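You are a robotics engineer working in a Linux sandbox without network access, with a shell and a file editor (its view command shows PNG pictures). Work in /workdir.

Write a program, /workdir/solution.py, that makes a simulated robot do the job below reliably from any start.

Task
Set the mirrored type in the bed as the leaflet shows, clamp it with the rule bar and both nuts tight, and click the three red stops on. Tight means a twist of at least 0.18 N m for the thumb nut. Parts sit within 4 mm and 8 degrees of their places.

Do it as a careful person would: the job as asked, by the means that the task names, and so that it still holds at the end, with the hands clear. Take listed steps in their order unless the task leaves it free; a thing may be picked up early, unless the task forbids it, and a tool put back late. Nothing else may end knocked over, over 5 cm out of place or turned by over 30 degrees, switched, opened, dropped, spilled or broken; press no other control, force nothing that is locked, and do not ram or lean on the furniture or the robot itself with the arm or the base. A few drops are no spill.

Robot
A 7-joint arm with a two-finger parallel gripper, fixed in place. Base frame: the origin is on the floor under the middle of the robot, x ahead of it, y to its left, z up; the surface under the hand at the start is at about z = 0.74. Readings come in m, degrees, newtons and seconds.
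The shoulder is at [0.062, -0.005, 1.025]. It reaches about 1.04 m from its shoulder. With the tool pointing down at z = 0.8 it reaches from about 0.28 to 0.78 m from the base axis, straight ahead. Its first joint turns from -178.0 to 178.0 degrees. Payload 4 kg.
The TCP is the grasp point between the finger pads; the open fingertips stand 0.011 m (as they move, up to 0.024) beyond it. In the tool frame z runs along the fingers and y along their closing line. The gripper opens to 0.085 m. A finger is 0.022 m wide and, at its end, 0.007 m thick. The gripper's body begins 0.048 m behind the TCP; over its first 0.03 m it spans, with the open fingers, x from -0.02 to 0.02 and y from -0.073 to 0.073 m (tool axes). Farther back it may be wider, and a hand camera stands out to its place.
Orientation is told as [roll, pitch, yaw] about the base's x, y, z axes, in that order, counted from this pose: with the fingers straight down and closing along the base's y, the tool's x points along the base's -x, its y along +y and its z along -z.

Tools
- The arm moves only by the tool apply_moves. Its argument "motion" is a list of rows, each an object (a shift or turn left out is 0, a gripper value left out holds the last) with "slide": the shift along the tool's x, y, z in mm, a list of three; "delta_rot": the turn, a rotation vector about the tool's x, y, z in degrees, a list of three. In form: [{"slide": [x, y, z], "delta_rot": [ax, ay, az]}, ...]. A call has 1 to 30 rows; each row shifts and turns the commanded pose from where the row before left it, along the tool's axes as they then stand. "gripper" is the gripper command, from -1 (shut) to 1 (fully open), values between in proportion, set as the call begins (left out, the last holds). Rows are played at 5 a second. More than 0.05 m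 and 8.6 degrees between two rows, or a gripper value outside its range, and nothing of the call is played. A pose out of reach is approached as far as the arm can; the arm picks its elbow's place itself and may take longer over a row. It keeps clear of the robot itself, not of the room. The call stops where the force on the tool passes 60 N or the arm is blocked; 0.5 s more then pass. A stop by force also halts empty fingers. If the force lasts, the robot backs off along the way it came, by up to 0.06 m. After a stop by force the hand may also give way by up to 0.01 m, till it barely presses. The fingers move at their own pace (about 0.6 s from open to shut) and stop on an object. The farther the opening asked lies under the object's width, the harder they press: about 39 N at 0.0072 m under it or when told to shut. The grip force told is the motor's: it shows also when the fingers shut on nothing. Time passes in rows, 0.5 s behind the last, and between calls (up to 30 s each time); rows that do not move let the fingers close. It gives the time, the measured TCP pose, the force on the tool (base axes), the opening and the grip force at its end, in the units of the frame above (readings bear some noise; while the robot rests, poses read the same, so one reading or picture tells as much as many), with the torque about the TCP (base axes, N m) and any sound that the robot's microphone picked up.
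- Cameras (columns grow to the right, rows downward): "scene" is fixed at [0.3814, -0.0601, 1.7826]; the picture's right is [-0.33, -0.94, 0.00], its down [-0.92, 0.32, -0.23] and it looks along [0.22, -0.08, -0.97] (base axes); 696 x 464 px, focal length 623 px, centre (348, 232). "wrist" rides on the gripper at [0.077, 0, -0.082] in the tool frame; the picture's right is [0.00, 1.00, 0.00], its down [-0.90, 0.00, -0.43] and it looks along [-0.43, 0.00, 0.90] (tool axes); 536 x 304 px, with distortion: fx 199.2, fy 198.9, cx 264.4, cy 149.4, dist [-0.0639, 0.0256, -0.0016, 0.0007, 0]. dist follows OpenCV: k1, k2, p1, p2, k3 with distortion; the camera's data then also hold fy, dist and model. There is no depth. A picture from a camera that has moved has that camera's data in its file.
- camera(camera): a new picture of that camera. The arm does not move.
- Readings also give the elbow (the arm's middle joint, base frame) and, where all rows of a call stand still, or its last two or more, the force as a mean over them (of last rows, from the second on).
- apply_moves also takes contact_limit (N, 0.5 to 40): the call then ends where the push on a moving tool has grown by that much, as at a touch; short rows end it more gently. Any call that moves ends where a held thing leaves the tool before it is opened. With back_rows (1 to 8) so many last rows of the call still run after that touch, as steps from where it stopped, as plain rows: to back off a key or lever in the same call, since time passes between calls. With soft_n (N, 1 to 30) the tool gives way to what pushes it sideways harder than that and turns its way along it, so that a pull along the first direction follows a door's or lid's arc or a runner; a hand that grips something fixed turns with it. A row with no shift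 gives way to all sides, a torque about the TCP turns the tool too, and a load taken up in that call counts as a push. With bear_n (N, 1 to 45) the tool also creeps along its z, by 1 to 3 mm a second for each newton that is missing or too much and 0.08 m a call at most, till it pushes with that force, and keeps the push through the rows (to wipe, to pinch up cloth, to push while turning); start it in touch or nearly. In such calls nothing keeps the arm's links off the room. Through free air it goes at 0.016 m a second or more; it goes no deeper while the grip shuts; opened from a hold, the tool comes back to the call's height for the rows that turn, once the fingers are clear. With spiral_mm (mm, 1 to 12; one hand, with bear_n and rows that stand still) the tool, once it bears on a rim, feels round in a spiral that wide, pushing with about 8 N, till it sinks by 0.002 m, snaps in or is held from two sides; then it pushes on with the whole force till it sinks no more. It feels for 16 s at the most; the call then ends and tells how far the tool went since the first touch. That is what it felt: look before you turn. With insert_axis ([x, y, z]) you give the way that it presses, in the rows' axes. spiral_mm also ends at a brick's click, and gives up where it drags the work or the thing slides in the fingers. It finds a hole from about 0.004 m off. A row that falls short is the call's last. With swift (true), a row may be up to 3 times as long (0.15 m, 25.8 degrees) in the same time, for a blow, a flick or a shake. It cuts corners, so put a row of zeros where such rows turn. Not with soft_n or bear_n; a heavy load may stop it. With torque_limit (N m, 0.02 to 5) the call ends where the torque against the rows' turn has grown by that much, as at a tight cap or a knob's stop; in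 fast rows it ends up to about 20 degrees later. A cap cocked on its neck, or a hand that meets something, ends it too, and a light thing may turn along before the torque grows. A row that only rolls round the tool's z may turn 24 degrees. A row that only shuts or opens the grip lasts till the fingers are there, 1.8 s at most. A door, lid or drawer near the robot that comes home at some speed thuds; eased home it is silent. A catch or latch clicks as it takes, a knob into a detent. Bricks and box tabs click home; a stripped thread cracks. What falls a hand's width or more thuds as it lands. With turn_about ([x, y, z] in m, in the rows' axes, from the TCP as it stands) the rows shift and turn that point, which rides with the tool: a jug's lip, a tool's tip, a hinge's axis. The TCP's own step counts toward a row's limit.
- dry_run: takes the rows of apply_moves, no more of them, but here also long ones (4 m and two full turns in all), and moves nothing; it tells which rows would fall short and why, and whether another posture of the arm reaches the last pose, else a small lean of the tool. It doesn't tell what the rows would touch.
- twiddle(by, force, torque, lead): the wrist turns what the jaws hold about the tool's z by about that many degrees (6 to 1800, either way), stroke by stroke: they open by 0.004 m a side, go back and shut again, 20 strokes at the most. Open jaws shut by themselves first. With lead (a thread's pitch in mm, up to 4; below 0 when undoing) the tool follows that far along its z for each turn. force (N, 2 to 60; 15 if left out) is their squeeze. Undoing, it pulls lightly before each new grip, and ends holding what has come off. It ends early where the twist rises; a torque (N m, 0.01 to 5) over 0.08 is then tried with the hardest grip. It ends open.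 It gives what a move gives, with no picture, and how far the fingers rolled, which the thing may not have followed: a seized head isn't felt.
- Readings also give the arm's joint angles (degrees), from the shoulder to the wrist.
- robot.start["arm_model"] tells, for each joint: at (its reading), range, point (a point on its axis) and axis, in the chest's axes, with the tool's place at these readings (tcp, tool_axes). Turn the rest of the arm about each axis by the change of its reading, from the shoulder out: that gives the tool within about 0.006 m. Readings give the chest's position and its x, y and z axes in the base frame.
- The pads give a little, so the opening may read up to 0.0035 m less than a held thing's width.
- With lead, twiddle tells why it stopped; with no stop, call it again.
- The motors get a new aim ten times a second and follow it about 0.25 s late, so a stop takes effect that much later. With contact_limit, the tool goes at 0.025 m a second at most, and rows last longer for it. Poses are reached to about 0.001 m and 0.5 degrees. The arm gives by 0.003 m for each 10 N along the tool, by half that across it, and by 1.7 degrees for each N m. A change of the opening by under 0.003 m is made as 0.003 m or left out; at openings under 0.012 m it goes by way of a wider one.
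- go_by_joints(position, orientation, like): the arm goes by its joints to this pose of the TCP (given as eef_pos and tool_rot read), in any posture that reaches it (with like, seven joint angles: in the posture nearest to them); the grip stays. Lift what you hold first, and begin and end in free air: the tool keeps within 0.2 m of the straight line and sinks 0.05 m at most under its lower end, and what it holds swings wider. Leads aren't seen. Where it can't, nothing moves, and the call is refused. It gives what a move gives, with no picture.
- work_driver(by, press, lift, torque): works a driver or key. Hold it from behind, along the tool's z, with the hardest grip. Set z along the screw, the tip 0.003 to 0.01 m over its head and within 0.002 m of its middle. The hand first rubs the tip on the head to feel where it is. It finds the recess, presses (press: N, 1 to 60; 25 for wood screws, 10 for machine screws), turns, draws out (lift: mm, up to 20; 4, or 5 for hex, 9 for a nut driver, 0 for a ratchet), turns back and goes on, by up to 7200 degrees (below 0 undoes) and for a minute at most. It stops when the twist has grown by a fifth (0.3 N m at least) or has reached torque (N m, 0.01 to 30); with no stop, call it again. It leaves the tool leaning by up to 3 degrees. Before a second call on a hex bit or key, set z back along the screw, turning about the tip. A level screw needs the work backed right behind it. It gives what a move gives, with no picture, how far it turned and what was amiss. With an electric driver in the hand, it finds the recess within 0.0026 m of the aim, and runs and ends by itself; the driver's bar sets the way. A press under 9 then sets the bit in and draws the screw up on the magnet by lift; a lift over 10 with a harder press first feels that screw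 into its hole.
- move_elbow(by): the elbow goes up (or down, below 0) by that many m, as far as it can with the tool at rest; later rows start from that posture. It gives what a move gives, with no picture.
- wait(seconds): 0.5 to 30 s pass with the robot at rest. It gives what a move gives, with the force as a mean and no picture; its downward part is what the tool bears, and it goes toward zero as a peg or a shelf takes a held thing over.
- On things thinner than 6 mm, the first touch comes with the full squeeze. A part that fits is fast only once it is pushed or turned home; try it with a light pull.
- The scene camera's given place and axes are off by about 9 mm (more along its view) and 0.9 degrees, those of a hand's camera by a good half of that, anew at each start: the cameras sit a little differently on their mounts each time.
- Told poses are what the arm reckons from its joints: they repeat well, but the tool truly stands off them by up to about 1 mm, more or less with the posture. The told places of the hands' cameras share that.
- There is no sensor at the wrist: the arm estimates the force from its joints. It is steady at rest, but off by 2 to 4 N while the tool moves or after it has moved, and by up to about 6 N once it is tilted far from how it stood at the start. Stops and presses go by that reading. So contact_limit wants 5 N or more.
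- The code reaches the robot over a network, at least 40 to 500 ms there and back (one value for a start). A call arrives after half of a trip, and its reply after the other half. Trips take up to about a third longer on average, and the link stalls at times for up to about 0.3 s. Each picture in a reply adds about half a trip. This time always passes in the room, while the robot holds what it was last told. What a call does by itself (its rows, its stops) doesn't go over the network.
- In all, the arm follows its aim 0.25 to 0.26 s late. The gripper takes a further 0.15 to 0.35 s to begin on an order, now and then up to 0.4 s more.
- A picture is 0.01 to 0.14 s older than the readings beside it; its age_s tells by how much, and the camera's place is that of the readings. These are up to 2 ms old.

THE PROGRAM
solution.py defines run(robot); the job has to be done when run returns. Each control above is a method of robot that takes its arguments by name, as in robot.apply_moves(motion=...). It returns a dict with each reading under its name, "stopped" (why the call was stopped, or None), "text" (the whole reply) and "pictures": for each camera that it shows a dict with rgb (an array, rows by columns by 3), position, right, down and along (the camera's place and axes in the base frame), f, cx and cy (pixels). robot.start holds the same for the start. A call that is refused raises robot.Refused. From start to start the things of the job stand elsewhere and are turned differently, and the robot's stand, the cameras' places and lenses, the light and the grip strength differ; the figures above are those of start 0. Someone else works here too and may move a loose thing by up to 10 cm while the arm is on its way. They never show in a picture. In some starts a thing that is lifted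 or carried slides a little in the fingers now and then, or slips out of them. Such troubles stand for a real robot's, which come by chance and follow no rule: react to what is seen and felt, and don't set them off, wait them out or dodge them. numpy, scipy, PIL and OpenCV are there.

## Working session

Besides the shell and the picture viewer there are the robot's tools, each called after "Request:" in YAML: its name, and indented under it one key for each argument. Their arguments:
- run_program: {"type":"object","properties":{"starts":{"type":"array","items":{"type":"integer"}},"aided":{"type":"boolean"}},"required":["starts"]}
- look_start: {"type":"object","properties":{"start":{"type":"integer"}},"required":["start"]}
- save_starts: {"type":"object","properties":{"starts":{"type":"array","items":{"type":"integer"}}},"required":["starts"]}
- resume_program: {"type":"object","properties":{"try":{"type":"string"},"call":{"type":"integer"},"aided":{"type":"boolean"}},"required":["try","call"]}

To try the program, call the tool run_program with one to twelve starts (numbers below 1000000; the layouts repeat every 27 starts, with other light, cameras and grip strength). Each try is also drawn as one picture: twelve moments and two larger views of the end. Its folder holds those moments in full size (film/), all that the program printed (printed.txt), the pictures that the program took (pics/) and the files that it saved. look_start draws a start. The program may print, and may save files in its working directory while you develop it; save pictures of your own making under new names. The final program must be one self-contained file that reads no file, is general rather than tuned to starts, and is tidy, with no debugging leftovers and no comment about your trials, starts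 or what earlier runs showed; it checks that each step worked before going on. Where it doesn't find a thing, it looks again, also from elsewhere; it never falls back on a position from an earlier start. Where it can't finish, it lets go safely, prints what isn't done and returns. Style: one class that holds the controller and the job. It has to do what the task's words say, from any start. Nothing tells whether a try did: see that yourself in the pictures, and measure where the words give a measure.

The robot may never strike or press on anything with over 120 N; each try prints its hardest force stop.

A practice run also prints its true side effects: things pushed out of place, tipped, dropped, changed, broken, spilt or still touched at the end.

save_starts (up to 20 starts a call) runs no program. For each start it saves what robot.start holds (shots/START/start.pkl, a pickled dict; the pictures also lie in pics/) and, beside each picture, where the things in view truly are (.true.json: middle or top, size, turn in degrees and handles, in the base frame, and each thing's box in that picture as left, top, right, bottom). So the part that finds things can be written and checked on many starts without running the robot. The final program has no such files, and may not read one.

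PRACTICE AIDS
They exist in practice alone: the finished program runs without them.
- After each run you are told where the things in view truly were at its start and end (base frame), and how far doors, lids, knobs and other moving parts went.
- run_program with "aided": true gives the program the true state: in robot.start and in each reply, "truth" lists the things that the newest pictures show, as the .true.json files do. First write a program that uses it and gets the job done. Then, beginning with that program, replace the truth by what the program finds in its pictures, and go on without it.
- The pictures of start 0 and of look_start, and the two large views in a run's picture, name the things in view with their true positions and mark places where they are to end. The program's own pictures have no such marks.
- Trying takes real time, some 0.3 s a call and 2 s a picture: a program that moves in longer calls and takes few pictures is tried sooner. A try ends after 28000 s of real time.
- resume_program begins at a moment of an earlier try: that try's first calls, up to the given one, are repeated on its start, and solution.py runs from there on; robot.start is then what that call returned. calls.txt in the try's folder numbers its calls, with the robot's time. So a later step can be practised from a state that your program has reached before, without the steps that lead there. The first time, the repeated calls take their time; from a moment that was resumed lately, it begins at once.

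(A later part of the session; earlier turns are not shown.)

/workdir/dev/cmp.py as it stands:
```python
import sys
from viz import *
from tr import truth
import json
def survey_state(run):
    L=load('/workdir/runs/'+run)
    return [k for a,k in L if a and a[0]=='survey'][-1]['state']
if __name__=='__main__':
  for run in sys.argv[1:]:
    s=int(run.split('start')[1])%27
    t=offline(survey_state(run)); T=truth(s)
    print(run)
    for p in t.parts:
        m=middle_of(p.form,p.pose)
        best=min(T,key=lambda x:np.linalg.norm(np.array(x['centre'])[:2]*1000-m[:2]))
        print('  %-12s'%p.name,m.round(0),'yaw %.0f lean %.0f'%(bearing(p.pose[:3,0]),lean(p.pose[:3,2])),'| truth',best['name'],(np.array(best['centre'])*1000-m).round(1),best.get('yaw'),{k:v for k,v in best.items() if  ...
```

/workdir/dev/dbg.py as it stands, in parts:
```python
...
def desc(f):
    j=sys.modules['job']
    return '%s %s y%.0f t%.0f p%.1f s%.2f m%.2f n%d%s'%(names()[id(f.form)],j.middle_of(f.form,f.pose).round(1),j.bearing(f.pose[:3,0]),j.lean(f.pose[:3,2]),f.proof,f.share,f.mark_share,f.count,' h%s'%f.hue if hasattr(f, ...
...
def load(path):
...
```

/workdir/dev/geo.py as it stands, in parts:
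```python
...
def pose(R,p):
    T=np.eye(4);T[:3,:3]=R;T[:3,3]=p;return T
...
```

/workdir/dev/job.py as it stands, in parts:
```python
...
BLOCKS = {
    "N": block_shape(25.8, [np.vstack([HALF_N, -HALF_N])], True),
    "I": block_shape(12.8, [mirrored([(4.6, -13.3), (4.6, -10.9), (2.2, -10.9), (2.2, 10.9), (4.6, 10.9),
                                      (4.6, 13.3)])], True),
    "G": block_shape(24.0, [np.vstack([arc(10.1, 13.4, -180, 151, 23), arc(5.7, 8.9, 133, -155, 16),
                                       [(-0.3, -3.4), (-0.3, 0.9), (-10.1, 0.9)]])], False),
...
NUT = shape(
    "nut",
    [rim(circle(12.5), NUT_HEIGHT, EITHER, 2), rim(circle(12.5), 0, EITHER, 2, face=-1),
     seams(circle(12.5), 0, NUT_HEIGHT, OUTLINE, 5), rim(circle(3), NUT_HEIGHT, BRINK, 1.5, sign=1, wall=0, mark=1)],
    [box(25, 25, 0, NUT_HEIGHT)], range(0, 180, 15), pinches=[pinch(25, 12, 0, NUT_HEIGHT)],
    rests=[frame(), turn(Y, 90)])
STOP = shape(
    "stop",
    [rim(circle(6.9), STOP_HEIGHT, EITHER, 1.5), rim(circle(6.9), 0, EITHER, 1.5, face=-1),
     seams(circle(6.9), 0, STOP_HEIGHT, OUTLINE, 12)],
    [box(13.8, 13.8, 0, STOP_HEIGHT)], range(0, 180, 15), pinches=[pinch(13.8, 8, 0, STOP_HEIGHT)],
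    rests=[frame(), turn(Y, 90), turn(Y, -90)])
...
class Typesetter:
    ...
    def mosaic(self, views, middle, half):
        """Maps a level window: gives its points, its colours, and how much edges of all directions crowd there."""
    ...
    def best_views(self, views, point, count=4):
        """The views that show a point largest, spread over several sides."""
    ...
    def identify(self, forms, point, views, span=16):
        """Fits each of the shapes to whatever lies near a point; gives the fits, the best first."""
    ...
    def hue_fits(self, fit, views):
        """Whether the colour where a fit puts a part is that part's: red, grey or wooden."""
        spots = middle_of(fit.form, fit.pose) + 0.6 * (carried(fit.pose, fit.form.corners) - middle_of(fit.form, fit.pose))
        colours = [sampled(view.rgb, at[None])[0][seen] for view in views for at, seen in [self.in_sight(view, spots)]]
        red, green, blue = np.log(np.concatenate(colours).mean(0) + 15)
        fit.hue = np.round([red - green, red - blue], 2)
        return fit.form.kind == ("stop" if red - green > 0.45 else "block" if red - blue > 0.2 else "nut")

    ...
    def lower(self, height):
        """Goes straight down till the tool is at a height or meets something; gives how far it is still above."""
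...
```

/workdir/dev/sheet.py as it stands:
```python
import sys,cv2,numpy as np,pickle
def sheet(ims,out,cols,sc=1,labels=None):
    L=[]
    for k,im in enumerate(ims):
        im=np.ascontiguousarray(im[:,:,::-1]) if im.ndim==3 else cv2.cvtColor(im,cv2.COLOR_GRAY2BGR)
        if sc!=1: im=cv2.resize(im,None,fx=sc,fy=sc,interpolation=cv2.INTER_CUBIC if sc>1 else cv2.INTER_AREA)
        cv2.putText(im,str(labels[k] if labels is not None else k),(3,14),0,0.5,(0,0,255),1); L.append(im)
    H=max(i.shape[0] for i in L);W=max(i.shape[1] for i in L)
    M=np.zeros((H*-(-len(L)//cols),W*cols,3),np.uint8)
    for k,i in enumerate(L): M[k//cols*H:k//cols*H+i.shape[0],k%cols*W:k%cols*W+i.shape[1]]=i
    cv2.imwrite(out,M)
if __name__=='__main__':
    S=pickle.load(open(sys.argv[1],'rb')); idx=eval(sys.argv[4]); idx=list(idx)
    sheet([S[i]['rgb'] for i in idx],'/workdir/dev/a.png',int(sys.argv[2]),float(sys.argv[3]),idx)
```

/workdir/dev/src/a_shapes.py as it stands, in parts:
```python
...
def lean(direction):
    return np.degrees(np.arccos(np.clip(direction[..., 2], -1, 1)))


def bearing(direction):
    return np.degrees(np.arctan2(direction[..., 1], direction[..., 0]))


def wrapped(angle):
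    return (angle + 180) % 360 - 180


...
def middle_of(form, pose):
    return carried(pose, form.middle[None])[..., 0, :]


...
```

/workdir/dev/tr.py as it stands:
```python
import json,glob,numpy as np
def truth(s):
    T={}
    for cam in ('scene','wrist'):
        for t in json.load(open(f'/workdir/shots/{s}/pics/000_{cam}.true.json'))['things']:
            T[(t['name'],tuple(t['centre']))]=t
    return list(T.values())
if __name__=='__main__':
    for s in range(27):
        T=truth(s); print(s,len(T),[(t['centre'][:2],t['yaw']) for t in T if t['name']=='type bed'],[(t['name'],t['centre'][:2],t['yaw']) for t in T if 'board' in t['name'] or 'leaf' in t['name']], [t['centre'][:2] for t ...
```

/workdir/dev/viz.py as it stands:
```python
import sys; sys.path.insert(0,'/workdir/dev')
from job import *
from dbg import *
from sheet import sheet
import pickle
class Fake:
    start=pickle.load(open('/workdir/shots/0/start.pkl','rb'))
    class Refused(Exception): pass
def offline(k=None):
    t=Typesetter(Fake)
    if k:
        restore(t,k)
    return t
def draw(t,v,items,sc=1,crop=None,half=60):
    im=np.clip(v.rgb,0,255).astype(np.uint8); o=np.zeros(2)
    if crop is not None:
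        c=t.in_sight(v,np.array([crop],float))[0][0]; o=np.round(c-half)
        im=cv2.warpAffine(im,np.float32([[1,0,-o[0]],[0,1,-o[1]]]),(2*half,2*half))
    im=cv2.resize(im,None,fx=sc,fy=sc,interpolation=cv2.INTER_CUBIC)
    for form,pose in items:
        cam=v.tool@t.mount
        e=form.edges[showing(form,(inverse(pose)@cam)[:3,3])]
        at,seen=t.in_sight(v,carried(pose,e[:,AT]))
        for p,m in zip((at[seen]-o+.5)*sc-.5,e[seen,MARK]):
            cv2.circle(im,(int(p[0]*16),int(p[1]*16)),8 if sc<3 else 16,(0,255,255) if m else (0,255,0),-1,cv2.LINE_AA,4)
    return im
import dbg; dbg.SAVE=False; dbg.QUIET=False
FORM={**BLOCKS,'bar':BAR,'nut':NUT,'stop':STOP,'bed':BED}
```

Request:
run_program:
  starts: [56,57,58,59,61,62,63,65,66,67,68,69]

```text
start 56: the program ran to its end; ended at 110 s after 87 calls; force stops 0; side effects: none; picture: runs/017_start56/film.png
truly, at the start (base frame, m): type bed middle [0.603, 0.125, 0.764], turned -90.0 degrees; letter n block middle [0.646, 0.345, 0.761], turned -90.0 degrees; letter i block middle [0.573, 0.305, 0.761], turned -2.0 degrees; letter g block middle [0.735, -0.211, 0.757], turned -37.0 degrees; letter h block middle [0.707, 0.345, 0.761], turned 18.0 degrees; letter t block middle [0.646, 0.29, 0.761], turned 90.0 degrees; star block middle [0.765, -0.031, 0.761], turned 63.0 degrees; letter o block middle [0.551, 0.463, 0.757], turned -44.0 degrees; letter w block middle [0.764, 0.418, 0.761], turned -78.0 degrees; letter l block middle [0.653, 0.426, 0.761], turned -117.0 degrees; moon block middle [0.519, 0.293, 0.761], turned 76.0 degrees; brass rule bar middle [0.805, 0.207, 0.749], turned -92.0 degrees; thumb nut middle [0.595, -0.066, 0.754], turned 140.0 degrees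; thumb nut middle [0.691, -0.109, 0.754], turned -179.0 degrees; lay stop middle [0.522, -0.11, 0.756], turned 103.0 degrees; lay stop middle [0.658, -0.19, 0.756], turned 102.0 degrees
truly, at the end (base frame, m): type bed middle [0.603, 0.125, 0.764], turned -90.0 degrees; letter n block middle [0.646, 0.345, 0.761], turned -90.0 degrees; letter i block middle [0.573, 0.305, 0.761], turned -2.0 degrees; letter g block middle [0.735, -0.211, 0.757], turned -37.0 degrees; letter h block middle [0.707, 0.345, 0.761], turned 18.0 degrees; letter t block middle [0.646, 0.29, 0.761], turned 90.0 degrees; star block middle [0.765, -0.031, 0.761], turned 63.0 degrees; letter o block middle [0.551, 0.463, 0.757], turned -44.0 degrees; letter w block middle [0.764, 0.418, 0.761], turned -78.0 degrees; letter l block middle [0.653, 0.426, 0.761], turned -117.0 degrees; moon block middle [0.519, 0.293, 0.761], turned 76.0 degrees; brass rule bar middle [0.805, 0.207, 0.749], turned -92.0 degrees; thumb nut middle [0.595, -0.066, 0.754], turned 140.0 degrees; thumb nut middle [0.691, -0.109, 0.754], turned -179.0 degrees; lay stop middle [0.522, -0.11, 0.756], turned 103.0 degrees; lay stop middle [0.658, -0.19, 0.756], turned 102.0 degrees
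missing []

start 57: the program ran to its end; ended at 101 s after 91 calls; force stops 0; side effects: none; picture: runs/017_start57/film.png
truly, at the start (base frame, m): type bed middle [0.484, 0.119, 0.764], turned 8.0 degrees; letter n block middle [0.58, 0.286, 0.761], turned -142.0 degrees; letter i block middle [0.701, 0.374, 0.761], turned 1.0 degrees; letter g block middle [0.497, -0.078, 0.761], turned -180.0 degrees; letter h block middle [0.735, 0.478, 0.752], turned 178.0 degrees; letter t block middle [0.663, 0.384, 0.761], turned 160.0 degrees; star block middle [0.762, 0.212, 0.752], turned -125.0 degrees; letter o block middle [0.468, 0.298, 0.761], turned 110.0 degrees; letter w block middle [0.622, 0.467, 0.756], turned 58.0 degrees; letter l block middle [0.654, 0.322, 0.761], turned -159.0 degrees; moon block middle [0.493, 0.438, 0.761], turned -49.0 degrees; brass rule bar middle [0.732, 0.062, 0.762], turned -99.0 degrees; thumb nut middle [0.518, -0.127, 0.754], turned -102.0 degrees; thumb nut middle [0.65, -0.148, 0.754], turned -19.0 degrees; lay stop middle [0.632, 0.215, 0.756], turned -132.0 degrees; lay stop middle [0.651, -0.022, 0.756], turned 147.0 degrees
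truly, at the end (base frame, m): type bed middle [0.484, 0.119, 0.764], turned 8.0 degrees; letter n block middle [0.58, 0.286, 0.761], turned -142.0 degrees; letter i block middle [0.701, 0.374, 0.761], turned 1.0 degrees; letter g block middle [0.497, -0.078, 0.761], turned -180.0 degrees; letter h block middle [0.735, 0.478, 0.752], turned 178.0 degrees; letter t block middle [0.663, 0.384, 0.761], turned 160.0 degrees; star block middle [0.762, 0.212, 0.752], turned -125.0 degrees; letter o block middle [0.468, 0.298, 0.761], turned 110.0 degrees; letter w block middle [0.622, 0.467, 0.756], turned 58.0 degrees; letter l block middle [0.654, 0.322, 0.761], turned -159.0 degrees; moon block middle [0.493, 0.438, 0.761], turned -49.0 degrees; brass rule bar middle [0.732, 0.062, 0.762], turned -99.0 degrees; thumb nut middle [0.518, -0.127, 0.754], turned -102.0 degrees; thumb nut middle [0.65, -0.148, 0.754], turned -19.0 degrees; lay stop middle [0.632, 0.215, 0.756], turned -132.0 degrees; lay stop middle [0.651, -0.022, 0.756], turned 147.0 degrees
missing []

start 58: the program ran to its end; ended at 171 s after 95 calls; force stops 0; side effects: none; picture: runs/017_start58/film.png
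truly, at the start (base frame, m): type bed middle [0.562, 0.039, 0.764], turned 100.0 degrees; letter n block middle [0.57, 0.371, 0.752], turned -76.0 degrees; letter i block middle [0.648, 0.314, 0.761], turned -106.0 degrees; letter g block middle [0.686, -0.252, 0.761], turned -91.0 degrees; letter h block middle [0.634, 0.223, 0.761], turned -89.0 degrees; letter t block middle [0.582, 0.295, 0.761], turned -91.0 degrees; star block middle [0.759, -0.004, 0.752], turned 177.0 degrees; letter o block middle [0.447, 0.23, 0.758], turned -128.0 degrees; letter w block middle [0.739, 0.343, 0.757], turned -162.0 degrees; letter l block middle [0.655, 0.369, 0.752], turned -142.0 degrees; moon block middle [0.642, 0.27, 0.761], turned -45.0 degrees; brass rule bar middle [0.701, 0.025, 0.766], turned -90.0 degrees; thumb nut middle [0.492, -0.285, 0.754], turned -106.0 degrees; thumb nut middle [0.466, -0.192, 0.754], turned 135.0 degrees; lay stop middle [0.534, -0.307, 0.747], turned -93.0 degrees; lay stop middle [0.607, -0.165, 0.756], turned -40.0 degrees
truly, at the end (base frame, m): type bed middle [0.562, 0.039, 0.764], turned 100.0 degrees; letter n block middle [0.57, 0.371, 0.752], turned -76.0 degrees; letter i block middle [0.648, 0.314, 0.761], turned -106.0 degrees; letter g block middle [0.686, -0.252, 0.761], turned -91.0 degrees; letter h block middle [0.634, 0.223, 0.761], turned -89.0 degrees; letter t block middle [0.582, 0.295, 0.761], turned -91.0 degrees; star block middle [0.759, -0.004, 0.752], turned 177.0 degrees; letter w block middle [0.739, 0.343, 0.757], turned -162.0 degrees; letter l block middle [0.655, 0.369, 0.752], turned -142.0 degrees; moon block middle [0.642, 0.27, 0.761], turned -45.0 degrees; brass rule bar middle [0.701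, 0.025, 0.766], turned -90.0 degrees; thumb nut middle [0.492, -0.285, 0.754], turned -106.0 degrees; thumb nut middle [0.466, -0.192, 0.754], turned 135.0 degrees; lay stop middle [0.534, -0.307, 0.747], turned -93.0 degrees; lay stop middle [0.607, -0.165, 0.756], turned -40.0 degrees; lay stop middle [0.645, -0.122, 0.756], turned 49.0 degrees
missing []

start 59: the program ran to its end; ended at 99 s after 87 calls; force stops 0; side effects: none; picture: runs/017_start59/film.png
truly, at the start (base frame, m): type bed middle [0.581, 0.186, 0.764], turned 161.0 degrees; letter n block middle [0.567, 0.522, 0.752], turned -119.0 degrees; letter i block middle [0.67, 0.519, 0.752], turned -62.0 degrees; letter g block middle [0.647, 0.023, 0.761], turned -70.0 degrees; letter h block middle [0.699, 0.344, 0.761], turned 30.0 degrees; letter t block middle [0.631, 0.38, 0.761], turned 145.0 degrees; star block middle [0.791, 0.334, 0.757], turned -72.0 degrees; letter o block middle [0.498, 0.341, 0.758], turned 126.0 degrees; letter w block middle [0.693, 0.42, 0.761], turned 168.0 degrees; letter l block middle [0.564, 0.454, 0.761], turned -3.0 degrees; moon block middle [0.509, 0.396, 0.761], turned -125.0 degrees; brass rule bar middle [0.751, 0.175, 0.766], turned -90.0 degrees; thumb nut middle [0.516, 0.014, 0.754], turned -5.0 degrees; thumb nut middle [0.598, -0.118, 0.754], turned 86.0 degrees; lay stop middle [0.703, -0.054, 0.756], turned 140.0 degrees; lay stop middle [0.488, -0.088, 0.747], turned -175.0 degrees
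truly, at the end (base frame, m): type bed middle [0.581, 0.186, 0.764], turned 161.0 degrees; letter n block middle [0.567, 0.522, 0.752], turned -119.0 degrees; letter i block middle [0.67, 0.519, 0.752], turned -62.0 degrees; letter g block middle [0.647, 0.023, 0.761], turned -70.0 degrees; letter h block middle [0.699, 0.344, 0.761], turned 30.0 degrees; letter t block middle [0.631, 0.38, 0.761], turned 145.0 degrees; star block middle [0.791, 0.334, 0.757], turned -72.0 degrees; letter o block middle [0.498, 0.341, 0.758], turned 126.0 degrees; letter w block middle [0.693, 0.42, 0.761], turned 168.0 degrees; letter l block middle [0.564, 0.454, 0.761], turned -3.0 degrees; moon block middle [0.509, 0.396, 0.761], turned -125.0 degrees; brass rule bar middle [0.751, 0.175, 0.766], turned -90.0 degrees; thumb nut middle [0.516, 0.014, 0.754], turned -5.0 degrees; thumb nut middle [0.598, -0.118, 0.754], turned 86.0 degrees; lay stop middle [0.703, -0.054, 0.756], turned 140.0 degrees; lay stop middle [0.488, -0.088, 0.747], turned -175.0 degrees
missing []

start 61: the program ran to its end; ended at 87 s after 86 calls; force stops 0; side effects: none; picture: runs/017_start61/film.png
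truly, at the start (base frame, m): type bed middle [0.56, 0.031, 0.764], turned 168.0 degrees; letter n block middle [0.708, 0.242, 0.761], turned -65.0 degrees; letter i block middle [0.59, 0.341, 0.761], turned 44.0 degrees; letter g block middle [0.673, -0.25, 0.761], turned -167.0 degrees; letter h block middle [0.544, 0.285, 0.761], turned -98.0 degrees; letter t block middle [0.699, 0.182, 0.761], turned 101.0 degrees; star block middle [0.822, -0.05, 0.752], turned -76.0 degrees; letter o block middle [0.637, 0.193, 0.761], turned 19.0 degrees; letter w block middle [0.755, 0.321, 0.761], turned 56.0 degrees; letter l block middle [0.542, 0.181, 0.761], turned -178.0 degrees; moon block middle [0.548, 0.353, 0.758], turned 0.0 degrees; brass rule bar middle [0.751, 0.025, 0.766], turned -90.0 degrees; thumb nut middle [0.565, -0.131, 0.754], turned 7.0 degrees; thumb nut middle [0.609, -0.118, 0.754], turned -47.0 degrees; lay stop middle [0.497, -0.237, 0.747], turned 162.0 degrees; lay stop middle [0.592, -0.195, 0.756], turned 147.0 degrees
truly, at the end (base frame, m): type bed middle [0.56, 0.031, 0.764], turned 168.0 degrees; letter n block middle [0.708, 0.242, 0.761], turned -65.0 degrees; letter i block middle [0.59, 0.341, 0.761], turned 44.0 degrees; letter g block middle [0.673, -0.25, 0.761], turned -167.0 degrees; letter h block middle [0.544, 0.285, 0.761], turned -98.0 degrees; letter t block middle [0.699, 0.182, 0.761], turned 101.0 degrees; star block middle [0.822, -0.05, 0.752], turned -76.0 degrees; letter o block middle [0.637, 0.193, 0.761], turned 19.0 degrees; letter w block middle [0.755, 0.321, 0.761], turned 56.0 degrees; letter l block middle [0.542, 0.181, 0.761], turned -178.0 degrees; moon block middle [0.548, 0.353, 0.758],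 turned 0.0 degrees; brass rule bar middle [0.751, 0.025, 0.766], turned -90.0 degrees; thumb nut middle [0.565, -0.131, 0.754], turned 7.0 degrees; thumb nut middle [0.609, -0.118, 0.754], turned -47.0 degrees; lay stop middle [0.497, -0.237, 0.747], turned 162.0 degrees; lay stop middle [0.592, -0.195, 0.756], turned 147.0 degrees
missing []

start 62: the program ran to its end; ended at 148 s after 97 calls; force stops 0; side effects: none; picture: runs/017_start62/film.png
truly, at the start (base frame, m): type bed middle [0.553, 0.025, 0.764], turned -90.0 degrees; letter n block middle [0.741, 0.347, 0.756], turned -162.0 degrees; letter i block middle [0.543, 0.257, 0.761], turned -46.0 degrees; letter g block middle [0.445, -0.217, 0.757], turned 110.0 degrees; letter h block middle [0.692, 0.274, 0.761], turned -27.0 degrees; letter t block middle [0.511, 0.196, 0.761], turned -52.0 degrees; star block middle [0.767, 0.108, 0.752], turned 11.0 degrees; letter o block middle [0.523, 0.359, 0.757], turned -35.0 degrees; letter w block middle [0.662, 0.188, 0.761], turned 36.0 degrees; letter l block middle [0.461, 0.261, 0.761], turned 166.0 degrees; moon block middle [0.658, 0.364, 0.756], turned 33.0 degrees; brass rule bar middle [0.729, -0.056, 0.763], turned -60.0 degrees; thumb nut middle [0.658, -0.133, 0.754], turned 66.0 degrees; thumb nut middle [0.667, -0.203, 0.754], turned -176.0 degrees; lay stop middle [0.494, -0.191, 0.756], turned -150.0 degrees; lay stop middle [0.599, -0.171, 0.756], turned -132.0 degrees
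truly, at the end (base frame, m): type bed middle [0.553, 0.025, 0.764], turned -90.0 degrees; letter n block middle [0.741, 0.347, 0.756], turned -162.0 degrees; letter i block middle [0.543, 0.257, 0.761], turned -46.0 degrees; letter g block middle [0.445, -0.217, 0.757], turned 110.0 degrees; letter h block middle [0.692, 0.274, 0.761], turned -27.0 degrees; letter t block middle [0.511, 0.196, 0.761], turned -52.0 degrees; star block middle [0.767, 0.108, 0.752], turned 11.0 degrees; letter o block middle [0.523, 0.359, 0.757], turned -35.0 degrees; letter w block middle [0.662, 0.188, 0.761], turned 36.0 degrees; letter l block middle [0.461, 0.261, 0.761], turned 166.0 degrees; moon block middle [0.658, 0.364, 0.756], turned 33.0 degrees; brass rule bar middle [0.729, -0.056, 0.763], turned -60.0 degrees; thumb nut middle [0.658, -0.133, 0.754], turned 66.0 degrees; thumb nut middle [0.667, -0.203, 0.754], turned -176.0 degrees; lay stop middle [0.494, -0.191, 0.756], turned -150.0 degrees; lay stop middle [0.599, -0.171, 0.756], turned -132.0 degrees
missing []

start 63: the program ran to its end; ended at 173 s after 100 calls; force stops 0; side effects: none; picture: runs/017_start63/film.png
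truly, at the start (base frame, m): type bed middle [0.508, 0.159, 0.764], turned -172.0 degrees; letter n block middle [0.595, 0.52, 0.752], turned -180.0 degrees; letter i block middle [0.513, 0.45, 0.761], turned -90.0 degrees; letter g block middle [0.647, -0.06, 0.761], turned 148.0 degrees; letter h block middle [0.647, 0.396, 0.761], turned -150.0 degrees; letter t block middle [0.596, 0.34, 0.761], turned 90.0 degrees; star block middle [0.679, 0.055, 0.761], turned -132.0 degrees; letter o block middle [0.45, 0.343, 0.758], turned 149.0 degrees; letter w block middle [0.671, 0.512, 0.757], turned -168.0 degrees; letter l block middle [0.578, 0.434, 0.761], turned 106.0 degrees; moon block middle [0.43, 0.425, 0.747], turned 166.0 degrees; brass rule bar middle [0.741, -0.002, 0.754], turned 88.0 degrees; thumb nut middle [0.565, -0.052, 0.754], turned 145.0 degrees; thumb nut middle [0.47, -0.085, 0.754], turned -26.0 degrees; lay stop middle [0.472, 0.013, 0.756], turned -168.0 degrees; lay stop middle [0.552, 0.002, 0.756], turned 142.0 degrees
truly, at the end (base frame, m): type bed middle [0.508, 0.159, 0.764], turned -172.0 degrees; letter n block middle [0.595, 0.52, 0.752], turned -180.0 degrees; letter i block middle [0.513, 0.45, 0.761], turned -90.0 degrees; letter g block middle [0.647, -0.06, 0.761], turned 148.0 degrees; letter h block middle [0.647, 0.396, 0.761], turned -150.0 degrees; letter t block middle [0.596, 0.34, 0.761], turned 90.0 degrees; star block middle [0.679, 0.055, 0.761], turned -132.0 degrees; letter o block middle [0.45, 0.343, 0.758], turned 149.0 degrees; letter w block middle [0.671, 0.512, 0.757], turned -168.0 degrees; letter l block middle [0.578, 0.434, 0.761], turned 106.0 degrees; moon block middle [0.43, 0.425, 0.747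], turned 166.0 degrees; brass rule bar middle [0.741, -0.002, 0.754], turned 88.0 degrees; thumb nut middle [0.565, -0.052, 0.754], turned 145.0 degrees; thumb nut middle [0.47, -0.085, 0.754], turned -26.0 degrees; lay stop middle [0.472, 0.013, 0.756], turned -168.0 degrees; lay stop middle [0.552, 0.002, 0.756], turned 142.0 degrees
missing []

start 65: the program ran to its end; ended at 93 s after 88 calls; force stops 0; side effects: none; picture: runs/017_start65/film.png
truly, at the start (base frame, m): type bed middle [0.482, 0.078, 0.764], turned 25.0 degrees; letter n block middle [0.445, 0.239, 0.757], turned -75.0 degrees; letter i block middle [0.709, 0.358, 0.761], turned -119.0 degrees; letter g block middle [0.494, -0.094, 0.761], turned 95.0 degrees; letter h block middle [0.609, 0.239, 0.761], turned 108.0 degrees; letter t block middle [0.666, 0.421, 0.752], turned 177.0 degrees; star block middle [0.76, 0.226, 0.752], turned 175.0 degrees; letter o block middle [0.553, 0.348, 0.761], turned 92.0 degrees; letter w block middle [0.459, 0.298, 0.761], turned 63.0 degrees; letter l block middle [0.614, 0.383, 0.761], turned -121.0 degrees; moon block middle [0.532, 0.423, 0.752], turned -161.0 degrees; brass rule bar middle [0.701, 0.075, 0.766], turned -90.0 degrees; thumb nut middle [0.665, -0.073, 0.754], turned -179.0 degrees; thumb nut middle [0.546, -0.274, 0.745], turned 105.0 degrees; lay stop middle [0.472, -0.165, 0.756], turned 103.0 degrees; lay stop middle [0.651, 0.045, 0.756], turned 11.0 degrees
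truly, at the end (base frame, m): type bed middle [0.482, 0.078, 0.764], turned 25.0 degrees; letter n block middle [0.445, 0.239, 0.757], turned -75.0 degrees; letter i block middle [0.709, 0.358, 0.761], turned -119.0 degrees; letter g block middle [0.494, -0.094, 0.761], turned 95.0 degrees; letter h block middle [0.609, 0.239, 0.761], turned 108.0 degrees; letter t block middle [0.666, 0.421, 0.752], turned 177.0 degrees; star block middle [0.76, 0.226, 0.752], turned 175.0 degrees; letter o block middle [0.553, 0.348, 0.761], turned 92.0 degrees; letter w block middle [0.459, 0.298, 0.761], turned 63.0 degrees; letter l block middle [0.614, 0.383, 0.761], turned -121.0 degrees; moon block middle [0.532, 0.423, 0.752], turned -161.0 degrees; brass rule bar middle [0.701, 0.075, 0.766], turned -90.0 degrees; thumb nut middle [0.665, -0.073, 0.754], turned -179.0 degrees; thumb nut middle [0.546, -0.274, 0.745], turned 105.0 degrees; lay stop middle [0.472, -0.165, 0.756], turned 103.0 degrees; lay stop middle [0.651, 0.045, 0.756], turned 11.0 degrees
missing []

start 66: the program ran to its end; ended at 219 s after 117 calls; force stops 0; side effects: none; picture: runs/017_start66/film.png
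truly, at the start (base frame, m): type bed middle [0.553, 0.125, 0.764], turned -90.0 degrees; letter n block middle [0.516, 0.365, 0.761], turned -20.0 degrees; letter i block middle [0.716, 0.475, 0.752], turned 167.0 degrees; letter g block middle [0.604, -0.04, 0.761], turned 161.0 degrees; letter h block middle [0.547, 0.47, 0.752], turned 84.0 degrees; letter t block middle [0.617, 0.47, 0.752], turned 94.0 degrees; star block middle [0.767, 0.103, 0.752], turned 75.0 degrees; letter o block middle [0.634, 0.339, 0.761], turned -52.0 degrees; letter w block middle [0.699, 0.359, 0.761], turned -16.0 degrees; letter l block middle [0.641, 0.409, 0.761], turned 170.0 degrees; moon block middle [0.459, 0.386, 0.761], turned -156.0 degrees; brass rule bar middle [0.701, 0.125, 0.766], turned -90.0 degrees; thumb nut middle [0.542, -0.025, 0.754], turned -68.0 degrees; thumb nut middle [0.452, -0.029, 0.752], turned -82.0 degrees; lay stop middle [0.664, -0.057, 0.756], turned 83.0 degrees; lay stop middle [0.534, -0.13, 0.756], turned 176.0 degrees
truly, at the end (base frame, m): type bed middle [0.553, 0.125, 0.764], turned -90.0 degrees; letter n block middle [0.516, 0.365, 0.761], turned -20.0 degrees; letter i block middle [0.716, 0.475, 0.752], turned 167.0 degrees; letter g block middle [0.604, -0.04, 0.761], turned 161.0 degrees; letter h block middle [0.547, 0.47, 0.752], turned 84.0 degrees; letter t block middle [0.617, 0.47, 0.752], turned 94.0 degrees; star block middle [0.767, 0.103, 0.752], turned 75.0 degrees; letter o block middle [0.634, 0.339, 0.761], turned -52.0 degrees; letter w block middle [0.699, 0.359, 0.761], turned -16.0 degrees; letter l block middle [0.641, 0.409, 0.761], turned 170.0 degrees; moon block middle [0.459, 0.386, 0.761],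 turned -156.0 degrees; brass rule bar middle [0.701, 0.125, 0.766], turned -90.0 degrees; thumb nut middle [0.542, -0.025, 0.754], turned -68.0 degrees; thumb nut middle [0.452, -0.029, 0.752], turned -82.0 degrees; lay stop middle [0.664, -0.057, 0.756], turned 83.0 degrees; lay stop middle [0.534, -0.13, 0.756], turned 176.0 degrees
missing ['second nut']

start 67: the program ran to its end; ended at 103 s after 86 calls; force stops 0; side effects: none; picture: runs/017_start67/film.png
truly, at the start (base frame, m): type bed middle [0.486, 0.01, 0.764], turned 83.0 degrees; letter n block middle [0.645, 0.063, 0.761], turned 61.0 degrees; letter i block middle [0.539, 0.304, 0.761], turned 109.0 degrees; letter g block middle [0.561, -0.22, 0.761], turned 43.0 degrees; letter h block middle [0.451, 0.236, 0.759], turned 133.0 degrees; letter t block middle [0.581, 0.194, 0.761], turned -9.0 degrees; star block middle [0.772, 0.158, 0.752], turned 176.0 degrees; letter o block middle [0.535, 0.374, 0.752], turned 140.0 degrees; letter w block middle [0.597, 0.264, 0.761], turned -176.0 degrees; letter l block middle [0.732, 0.372, 0.752], turned -103.0 degrees; moon block middle [0.648, 0.156, 0.761], turned 151.0 degrees; brass rule bar middle [0.701, 0.025, 0.766], turned -90.0 degrees; thumb nut middle [0.683, -0.206, 0.754], turned -11.0 degrees; thumb nut middle [0.65, -0.287, 0.754], turned 47.0 degrees; lay stop middle [0.517, -0.267, 0.756], turned -72.0 degrees; lay stop middle [0.476, -0.216, 0.756], turned -157.0 degrees
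truly, at the end (base frame, m): type bed middle [0.486, 0.01, 0.764], turned 83.0 degrees; letter n block middle [0.645, 0.063, 0.761], turned 61.0 degrees; letter i block middle [0.539, 0.304, 0.761], turned 109.0 degrees; letter g block middle [0.561, -0.22, 0.761], turned 43.0 degrees; letter h block middle [0.451, 0.236, 0.759], turned 133.0 degrees; letter t block middle [0.581, 0.194, 0.761], turned -9.0 degrees; star block middle [0.772, 0.158, 0.752], turned 176.0 degrees; letter o block middle [0.535, 0.374, 0.752], turned 140.0 degrees; letter w block middle [0.597, 0.264, 0.761], turned -176.0 degrees; letter l block middle [0.732, 0.372, 0.752], turned -103.0 degrees; moon block middle [0.648, 0.156, 0.761], turned 151.0 degrees; brass rule bar middle [0.701, 0.025, 0.766], turned -90.0 degrees; thumb nut middle [0.683, -0.206, 0.754], turned -11.0 degrees; thumb nut middle [0.65, -0.287, 0.754], turned 47.0 degrees; lay stop middle [0.517, -0.267, 0.756], turned -72.0 degrees; lay stop middle [0.476, -0.216, 0.756], turned -157.0 degrees
missing []

start 68: the program ran to its end; ended at 130 s after 96 calls; force stops 0; side effects: none; picture: runs/017_start68/film.png
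truly, at the start (base frame, m): type bed middle [0.492, 0.134, 0.764], turned 178.0 degrees; letter n block middle [0.594, 0.459, 0.761], turned 149.0 degrees; letter i block middle [0.586, 0.523, 0.752], turned -159.0 degrees; letter g block middle [0.667, -0.169, 0.755], turned -132.0 degrees; letter h block middle [0.547, 0.381, 0.761], turned -34.0 degrees; letter t block middle [0.48, 0.4, 0.761], turned -23.0 degrees; star block middle [0.782, 0.349, 0.752], turned 159.0 degrees; letter o block middle [0.525, 0.271, 0.761], turned 96.0 degrees; letter w block middle [0.687, 0.484, 0.761], turned 7.0 degrees; letter l block middle [0.642, 0.332, 0.761], turned 15.0 degrees; moon block middle [0.506, 0.521, 0.747], turned 100.0 degrees; brass rule bar middle [0.747, -0.002, 0.755], turned 75.0 degrees; thumb nut middle [0.546, -0.041, 0.754], turned -168.0 degrees; thumb nut middle [0.549, -0.155, 0.75], turned -103.0 degrees; lay stop middle [0.553, -0.081, 0.756], turned 95.0 degrees; lay stop middle [0.615, -0.172, 0.747], turned 163.0 degrees
truly, at the end (base frame, m): type bed middle [0.492, 0.134, 0.764], turned 178.0 degrees; letter n block middle [0.594, 0.459, 0.761], turned 149.0 degrees; letter i block middle [0.586, 0.523, 0.752], turned -159.0 degrees; letter g block middle [0.667, -0.169, 0.755], turned -132.0 degrees; letter h block middle [0.547, 0.381, 0.761], turned -34.0 degrees; letter t block middle [0.48, 0.4, 0.761], turned -23.0 degrees; star block middle [0.782, 0.349, 0.752], turned 159.0 degrees; letter o block middle [0.525, 0.271, 0.761], turned 96.0 degrees; letter w block middle [0.687, 0.484, 0.761], turned 7.0 degrees; letter l block middle [0.642, 0.332, 0.761], turned 15.0 degrees; moon block middle [0.506, 0.521, 0.747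], turned 100.0 degrees; brass rule bar middle [0.747, -0.002, 0.755], turned 75.0 degrees; thumb nut middle [0.546, -0.041, 0.754], turned -168.0 degrees; thumb nut middle [0.549, -0.155, 0.75], turned -103.0 degrees; lay stop middle [0.553, -0.081, 0.756], turned 95.0 degrees; lay stop middle [0.615, -0.172, 0.747], turned 163.0 degrees
missing []

start 69: the program ran to its end; ended at 133 s after 96 calls; force stops 0; side effects: none; picture: runs/017_start69/film.png
truly, at the start (base frame, m): type bed middle [0.517, 0.113, 0.764], turned -16.0 degrees; letter n block middle [0.651, 0.312, 0.761], turned 15.0 degrees; letter i block middle [0.601, 0.388, 0.761], turned -180.0 degrees; letter g block middle [0.54, -0.055, 0.761], turned -70.0 degrees; letter h block middle [0.727, 0.345, 0.761], turned -63.0 degrees; letter t block middle [0.576, 0.475, 0.751], turned -92.0 degrees; star block middle [0.751, 0.242, 0.752], turned -125.0 degrees; letter o block middle [0.483, 0.308, 0.761], turned 80.0 degrees; letter w block middle [0.699, 0.466, 0.756], turned -99.0 degrees; letter l block middle [0.632, 0.399, 0.761], turned -174.0 degrees; moon block middle [0.581, 0.325, 0.761], turned -84.0 degrees; brass rule bar middle [0.696, 0.069, 0.766], turned 91.0 degrees; thumb nut middle [0.57, -0.129, 0.754], turned -2.0 degrees; thumb nut middle [0.664, -0.161, 0.754], turned 144.0 degrees; lay stop middle [0.51, -0.179, 0.756], turned 147.0 degrees; lay stop middle [0.661, -0.215, 0.747], turned 87.0 degrees
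truly, at the end (base frame, m): type bed middle [0.517, 0.113, 0.764], turned -16.0 degrees; letter n block middle [0.651, 0.312, 0.761], turned 15.0 degrees; letter i block middle [0.601, 0.388, 0.761], turned -180.0 degrees; letter h block middle [0.727, 0.345, 0.761], turned -63.0 degrees; letter t block middle [0.576, 0.475, 0.751], turned -92.0 degrees; letter o block middle [0.483, 0.308, 0.761], turned 80.0 degrees; letter w block middle [0.699, 0.466, 0.756], turned -99.0 degrees; letter l block middle [0.632, 0.399, 0.761], turned -174.0 degrees; moon block middle [0.581, 0.325, 0.761], turned -84.0 degrees; brass rule bar middle [0.696, 0.069, 0.766], turned 91.0 degrees; thumb nut middle [0.664, -0.161, 0.754], turned 144.0 degrees; lay stop middle [0.51, -0.179, 0.756], turned 147.0 degrees; lay stop middle [0.661, -0.215, 0.747], turned 87.0 degrees; lay stop middle [0.677, -0.11, 0.756], turned 145.0 degrees; grey work board middle [0.593, 0.125, 0.748], turned -90.0 degrees
missing []
```

```bash
cd /workdir/dev; cat > cmp2.py <<'EOF'
import sys
from viz import *
from tr import truth
from cmp import survey_state
def check(t,s):
    T=truth(s%27); out=[]; dz=[]
    for p in t.parts:
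        if p.pose is None: out.append(p.name+' MISSING'); continue
        m=middle_of(p.form,p.pose)
        key={'block':(' %s block'%p.name.lower()) if len(p.name)==1 else p.name+' block','bar':'rule bar','nut':'nut','stop':'stop'}[p.form.kind]
        c=[x for x in T if key in x['name']]
        best=min(c,key=lambda x:np.linalg.norm(np.array(x['centre'])[:2]*1000-m[:2]))
        d=np.array(best['centre'])*1000-m
        if p.form is STOP and np.linalg.norm(d)>20 and len(c)<3: continue
        l=lean(p.pose[:3,2]); 
        if p.form.kind in('nut','stop'): l=min(l,180-l)
        tl=best['tilt']; 
        if p.form.kind in('nut','stop'): tl=min(tl,180-tl)
        dy=wrapped((bearing(p.pose[:3,0])-best['yaw'])*len(p.form.spins))/len(p.form.spins) if p.form.kind in('block','bar') and l<50 else 0
        if l<5 and p.form.kind=='block': dz.append(d)
        if np.linalg.norm(d[:2])>3 or abs(d[2])>3.5 or abs(l-tl)>4 or abs(dy)>4: out.append('%s d%s lean %.0f/%d dyaw %.0f'%(p.name,d.round(1),l,tl,dy))
    b=t.bar.pose
    if b is not None:
        out.append('BAR r%.0f n%s'%(np.hypot(*b[:2,3]),b[:3,2].round(2)))
    return 'bias',np.mean(dz,0).round(1),out
if __name__=='__main__':
  for run in sys.argv[1:]:
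    run=run.split('/')[-1]
    print(run,*check(offline(survey_state(run)),int(run.split('start')[1])))
EOF
python cmp2.py ../runs/016_* ../runs/017_*; python simplan.py $(cd ../runs; ls -d 017_*) | grep -v 'stop .*seatlean0 | direct' 
```

```text
016_start28 bias [-0.5 -0.2  1.5] ['BAR r743 n[ 0.59 -0.04  0.81]']
016_start33 bias [ 0.6 -0.5  2.4] ['BAR r769 n[0.01 0.   1.  ]']
016_start37 bias [-0.1 -0.7  0.5] ['BAR r772 n[ 0.37 -0.04  0.93]']
016_start46 bias [-0.2  0.5  1.9] ['BAR r760 n[0.01 0.   1.  ]']
017_start56 bias [-0.2 -0.5  2.4] ['BAR r832 n[ 0. -0.  1.]']
017_start57 bias [-0.3 -0.1  2.4] ['BAR r730 n[ 0.51 -0.04  0.86]']
017_start58 bias [-0.2  0.8  1.7] ['BAR r702 n[-0.  0.  1.]']
017_start59 bias [-0.1 -0.7  2.7] ['BAR r772 n[-0. -0.  1.]']
017_start61 bias [ 0.  -0.1  1.4] ['BAR r751 n[-0.01  0.    1.  ]']
017_start62 bias [-0.3  0.2  2.2] ['BAR r731 n[-0.   -0.15  0.99]']
017_start63 bias [ 0.1 -0.2  2.9] ['BAR r737 n[ 0.28 -0.    0.96]']
017_start65 bias [0.2 0.  1.7] ['BAR r705 n[-0.  0.  1.]']
017_start66 bias [ 0.2 -0.1  2. ] ['second nut MISSING', 'BAR r711 n[-0.    0.01  1.  ]']
017_start67 bias [ 0.5 -0.1  1.9] ['BAR r701 n[-0.  0.  1.]']
017_start68 bias [ 0.2 -0.2  1.3] ['G d[0.7 0.7 1.5] lean 15/25 dyaw -2', 'BAR r745 n[ 0.15 -0.    0.99]']
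017_start69 bias [ 0.8 -0.5  1.4] ['BAR r699 n[-0.01  0.    1.  ]']
017_start56
   G           r765 t16 regrasp c1.6 w32 lean13->15 seatlean0 | direct c1.4 lean0 o14 0.6s
   H           r787 t0 regrasp c1.7 w32 lean15->15 seatlean0 | direct c1.4 lean0 o14 1.1s
   O           r719 t14 regrasp c2.0 w27 lean10->15 seatlean0 | direct c1.5 lean0 o14 1.0s
   W           r872 t1 regrasp c2.2 w34 lean31->30 seatlean0 | direct c1.6 lean0 o14 0.4s
   L           r780 t1 regrasp c1.5 w32 lean15->15 seatlean0 | direct c1.5 lean0 o14 0.7s
   rule bar    r832 t0 NO PLAN 0.0s
017_start57
   I           r795 t0 regrasp c0.9 w32 lean15->15 seatlean0 | direct c1.8 lean0 o14 1.0s
   H           r878 t0 regrasp c2.5 w32 lean30->30 seatlean0 | direct c1.5 lean0 o14 0.6s
   star        r792 t1 regrasp c0.9 w32 lean15->15 seatlean0 | direct c0.9 lean0 o14 0.7s
   W           r778 t17 regrasp c2.4 w32 lean14->30 seatlean0 | direct c1.7 lean0 o14 0.4s
   rule bar    r734 t31 NO PLAN 0.0s
017_start58
   W           r814 t25 regrasp c2.5 w32 lean20->45 seatlean0 | direct c1.6 lean0 o14 0.4s
   third stop  r616 t91 NO PLAN 5.0s
017_start59
   I           r849 t0 regrasp c2.7 w13 lean30->30 seatlean0 | direct c1.8 lean0 o14 0.7s
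   star        r860 t16 regrasp c2.4 w16 lean16->30 seatlean0 | direct c0.9 lean0 o14 0.5s
   W           r811 t1 regrasp c2.1 w34 lean15->15 seatlean0 | direct c1.9 lean0 o14 0.5s
017_start61
   star        r824 t1 regrasp c1.9 w16 lean16->15 seatlean0 | direct c1.0 lean0 o14 0.6s
   W           r821 t0 regrasp c2.1 w32 lean15->15 seatlean0 | direct c1.6 lean0 o14 0.6s
   third stop  r551 t90 NO PLAN 5.5s
017_start62
   N           r818 t25 regrasp c2.3 w32 lean20->45 seatlean0 | direct c1.3 lean0 o14 0.7s
017_start63
   N           r790 t0 regrasp c2.0 w26 lean15->15 seatlean0 | direct c1.3 lean0 o14 0.8s
   W           r844 t14 regrasp c2.6 w32 lean29->30 seatlean0 | direct c1.6 lean0 o14 0.4s
   moon        r604 t91 regrasp c3.3 w32 lean46->45 seatlean0 | direct c1.7 lean0 o14 0.3s
   rule bar    r739 t16 NO PLAN 0.0s
017_start65
   I           r794 t1 regrasp c0.9 w32 lean15->15 seatlean0 | direct c1.9 lean0 o14 1.1s
   T           r788 t0 regrasp c2.0 w32 lean15->15 seatlean0 | direct c1.6 lean0 o14 0.4s
   star        r794 t0 regrasp c0.9 w32 lean15->15 seatlean0 | direct c0.8 lean0 o14 0.7s
017_start66
   I           r858 t1 regrasp c2.1 w32 lean30->30 seatlean0 | direct c1.8 lean0 o14 0.8s
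   H           r720 t90 regrasp c1.8 w42 lean0->0 seatlean90 | regrasp c1.3 w42 lean0->0 seatlean90 | regrasp c2.8 w32 lean30->60 seatlean0 | direct c1.4 lean0 o14 3.5s
   T           r775 t0 regrasp c1.6 w32 lean15->15 seatlean0 | direct c1.4 lean0 o14 0.4s
   W           r786 t0 regrasp c1.9 w34 lean15->15 seatlean0 | direct c1.7 lean0 o14 0.6s
   second nut MISSING
017_start67
   L           r820 t1 regrasp c2.0 w32 lean29->30 seatlean0 | direct c1.6 lean0 o14 0.6s
017_start68
   I           r785 t1 regrasp c1.8 w32 lean15->15 seatlean0 | direct c1.9 lean0 o14 0.8s
   star        r856 t0 regrasp c1.6 w32 lean30->30 seatlean0 | direct c0.9 lean0 o14 0.5s
   W           r841 t0 regrasp c2.6 w32 lean30->30 seatlean0 | direct c1.7 lean0 o14 0.5s
   moon        r725 t91 regrasp c1.8 w42 lean1->0 seatlean90 | regrasp c2.9 w32 lean45->45 seatlean0 | direct c1.7 lean0 o14 1.1s
   rule bar    r747 t9 NO PLAN 0.0s
017_start69
   H           r804 t0 regrasp c1.9 w25 lean15->15 seatlean0 | direct c1.5 lean0 o14 1.0s
   T           r746 t90 regrasp c1.5 w42 lean0->0 seatlean90 | regrasp c2.9 w32 lean30->60 seatlean0 | direct c1.5 lean0 o14 1.2s
   star        r788 t0 regrasp c2.1 w32 lean15->15 seatlean0 | direct c0.8 lean0 o14 0.5s
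   W           r839 t17 regrasp c2.6 w32 lean28->45 seatlean0 | direct c1.8 lean0 o14 0.4s
```

```bash
cd /workdir/dev; cat > x1.py <<'EOF'
from viz import *
from cmp import survey_state
ims=[]
for run,pt in (('017_start66',(452,-29,752)),('017_start58',(534,-307,747)),('017_start61',(497,-237,747)),('016_start37',(498,-202,747)),('017_start68',(667,-169,755))):
    L=load('/workdir/runs/'+run); V=[k for a,k in L if a and a[0]=='sweep'][0]['views']
    t=offline(survey_state(run))
    vs=t.best_views(V,np.array(pt,float))
    for v in vs[:4]: ims.append(draw(t,v,[(p.form,p.pose) for p in t.parts if p.pose is not None],4,pt,30))
    while len(ims)%4: ims.append(ims[-1]*0)
im=np.vstack([np.hstack(ims[k:k+4]) for k in range(0,len(ims),4)])
cv2.imwrite('a.png',im[...,::-1])
EOF
python x1.py; grep '^peak' ../runs/017_start66/dbg.txt | sed 's/np.float[0-9]*//g' | cut -c1-200 | tail -28 | head -14
```

```text
peak [ 686. -184.  755.] 0.237 stop [ 696.  -184.8  755.1] y23 t91 p7.5 s0.75 m0.00 n202 h[0.91 0.98] | stop [ 696.  -184.8  755.1] y22 t89 p7.5 s0.75 m0.00 n202 h[0.91 0.98]
peak [544. -26. 755.] 0.232 nut [541.7 -25.2 753.8] y-1 t2 p8.9 s0.74 m0.80 n310 h[-0.03 -0.13]
peak [ 544. -133.  755.] 0.228 stop [ 533.7 -129.9  755.5] y31 t94 p8.5 s0.75 m0.00 n267 h[0.94 0.98] | stop [ 533.8 -129.9  755.6] y-142 t87 p8.3 s0.76 m0.00 n253 h[0.95 0.98]
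peak [656. -62. 755.] 0.227 stop [664.1 -56.4 754.7] y118 t88 p8.3 s0.75 m0.00 n256 h[0.94 0.96] | stop [664.1 -56.4 754.8] y95 t91 p8.3 s0.75 m0.00 n255 h[0.94 0.96]
peak [ 716. -196.  755.] 0.155 stop [ 695.9 -184.8  755. ] y65 t89 p7.3 s0.74 m0.00 n202 h[0.92 0.99] | stop [ 696.  -184.9  755. ] y-102 t87 p6.8 s0.70 m0.00 n201 h[0.92 0.99]
peak [463. -50. 755.] 0.146 
peak [712. 442. 755.] 0.146 
peak [736. 115. 755.] 0.142 
peak [464.  -8. 755.] 0.141 
peak [485. 376. 755.] 0.135 
peak [469.   5. 755.] 0.133 
peak [470. 407. 755.] 0.13 moon [455.8 390.3 756.8] y-155 t1 p4.5 s0.46 m0.35 n432 h[0.16 0.44]
peak [634. 445. 755.] 0.129 T [617.2 461.9 752.5] y91 t44 p5.1 s0.51 m0.76 n353 h[0.14 0.37] | I [617.1 462.2 752.6] y91 t42 p4.3 s0.48 m0.62 n310 h[0.14 0.37]
peak [692. 458. 755.] 0.128 
```

View /workdir/dev/a.png

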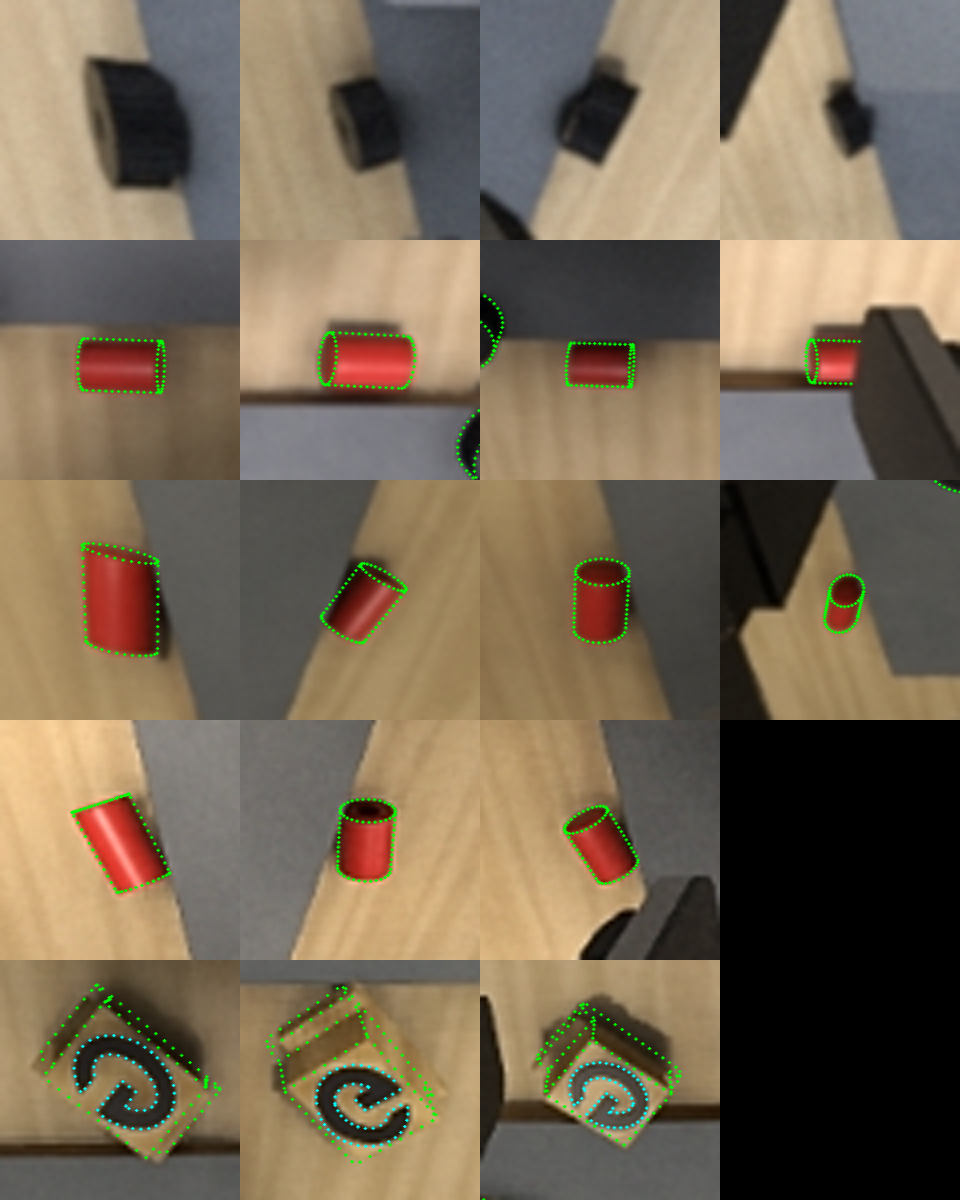

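```bash
cd /workdir/dev; cat > x2.py <<'EOF'
from viz import *
from cmp import survey_state
run='017_start66'
L=load('/workdir/runs/'+run); k=[k for a,k in L if a and a[0]=='sweep'][0]; V=k['views']
t=offline(k['state'])
for pt in ((452,-29,755),(463,-50,755),(464,-8,755)):
    pt=np.array(pt,float)
    fits=t.identify([NUT],pt,V)
    for f in fits[:3]: t.hue_fits(f,t.best_views(V,pt)); print(pt,desc(f))
points,colour,crowd=t.mosaic(V,np.r_[t.board.pose[:2,3]+(45,0),t.table+16],(300,520))
c=cv2.GaussianBlur(crowd,(0,0),3)
im=np.vstack([colour,np.clip(c*800,0,255)[...,None]*np.ones(3)]).astype(np.uint8)
cv2.imwrite('a.png',cv2.resize(im,None,fx=1.4,fy=1.4)[...,::-1])
run='017_start68'
L=load('/workdir/runs/'+run); k=[k for a,k in L if a and a[0]=='sweep'][0]; V=k['views']
t=offline(k['state'])
for f in t.identify([BLOCKS['G']],np.array((667,-169,755.)),V): print(desc(f))
EOF
python x2.py;  grep ' G ' ../runs/017_start68/dbg.txt | sed 's/np.float[0-9]*//g' | cut -c1-200
```

```text
[452. -29. 755.] nut [452.6 -29.8 751.5] y8 t48 p7.4 s0.67 m0.37 n290 h[0.05 0.1 ]
[452. -29. 755.] nut [452.9 -29.5 751.3] y-35 t94 p3.5 s0.45 m0.00 n271 h[0.06 0.13]
[452. -29. 755.] nut [454.1 -30.3 744.3] y-3 t8 p2.7 s0.39 m0.11 n322 h[-0.01 -0.03]
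[463. -50. 755.] nut [456.  -32.7 755.3] y-12 t45 p3.5 s0.43 m0.29 n327 h[0.05 0.09]
[463. -50. 755.] nut [455.7 -30.7 746.6] y-2 t11 p2.8 s0.40 m0.15 n324 h[-0.02 -0.07]
[464.  -8. 755.] nut [457.7 -25.8 756.1] y-6 t41 p1.4 s0.33 m0.22 n241 h[0.05 0.11]
[464.  -8. 755.] nut [456.4 -24.9 751.8] y28 t87 p0.9 s0.30 m0.23 n242 h[0.04 0.1 ]
[464.  -8. 755.] nut [453.5 -23.9 755.7] y-148 t81 p0.8 s0.29 m0.00 n203 h[0.08 0.2 ]
G [ 665.3 -169.7  753.5] y-134 t15 p9.4 s0.67 m0.88 n485
peak [ 663. -167.  756.] 0.344 G [ 665.3 -169.7  753.5] y-134 t15 p9.5 s0.67 m0.88 n485 h[0.19 0.54] | O [ 664.5 -170.9  751.4] y45 t1 p6.6 s0.54 m0.63 n476 h[0.18 0.5 ]
peak [531. 271. 756.] 0.303 O [525.1 270.9 759.9] y96 t0 p13.4 s0.83 m0.94 n517 h[0.17 0.5 ] | G [524.9 271.2 759.8] y96 t3 p9.2 s0.65 m0.64 n502 h[0.17 0.5 ]
```

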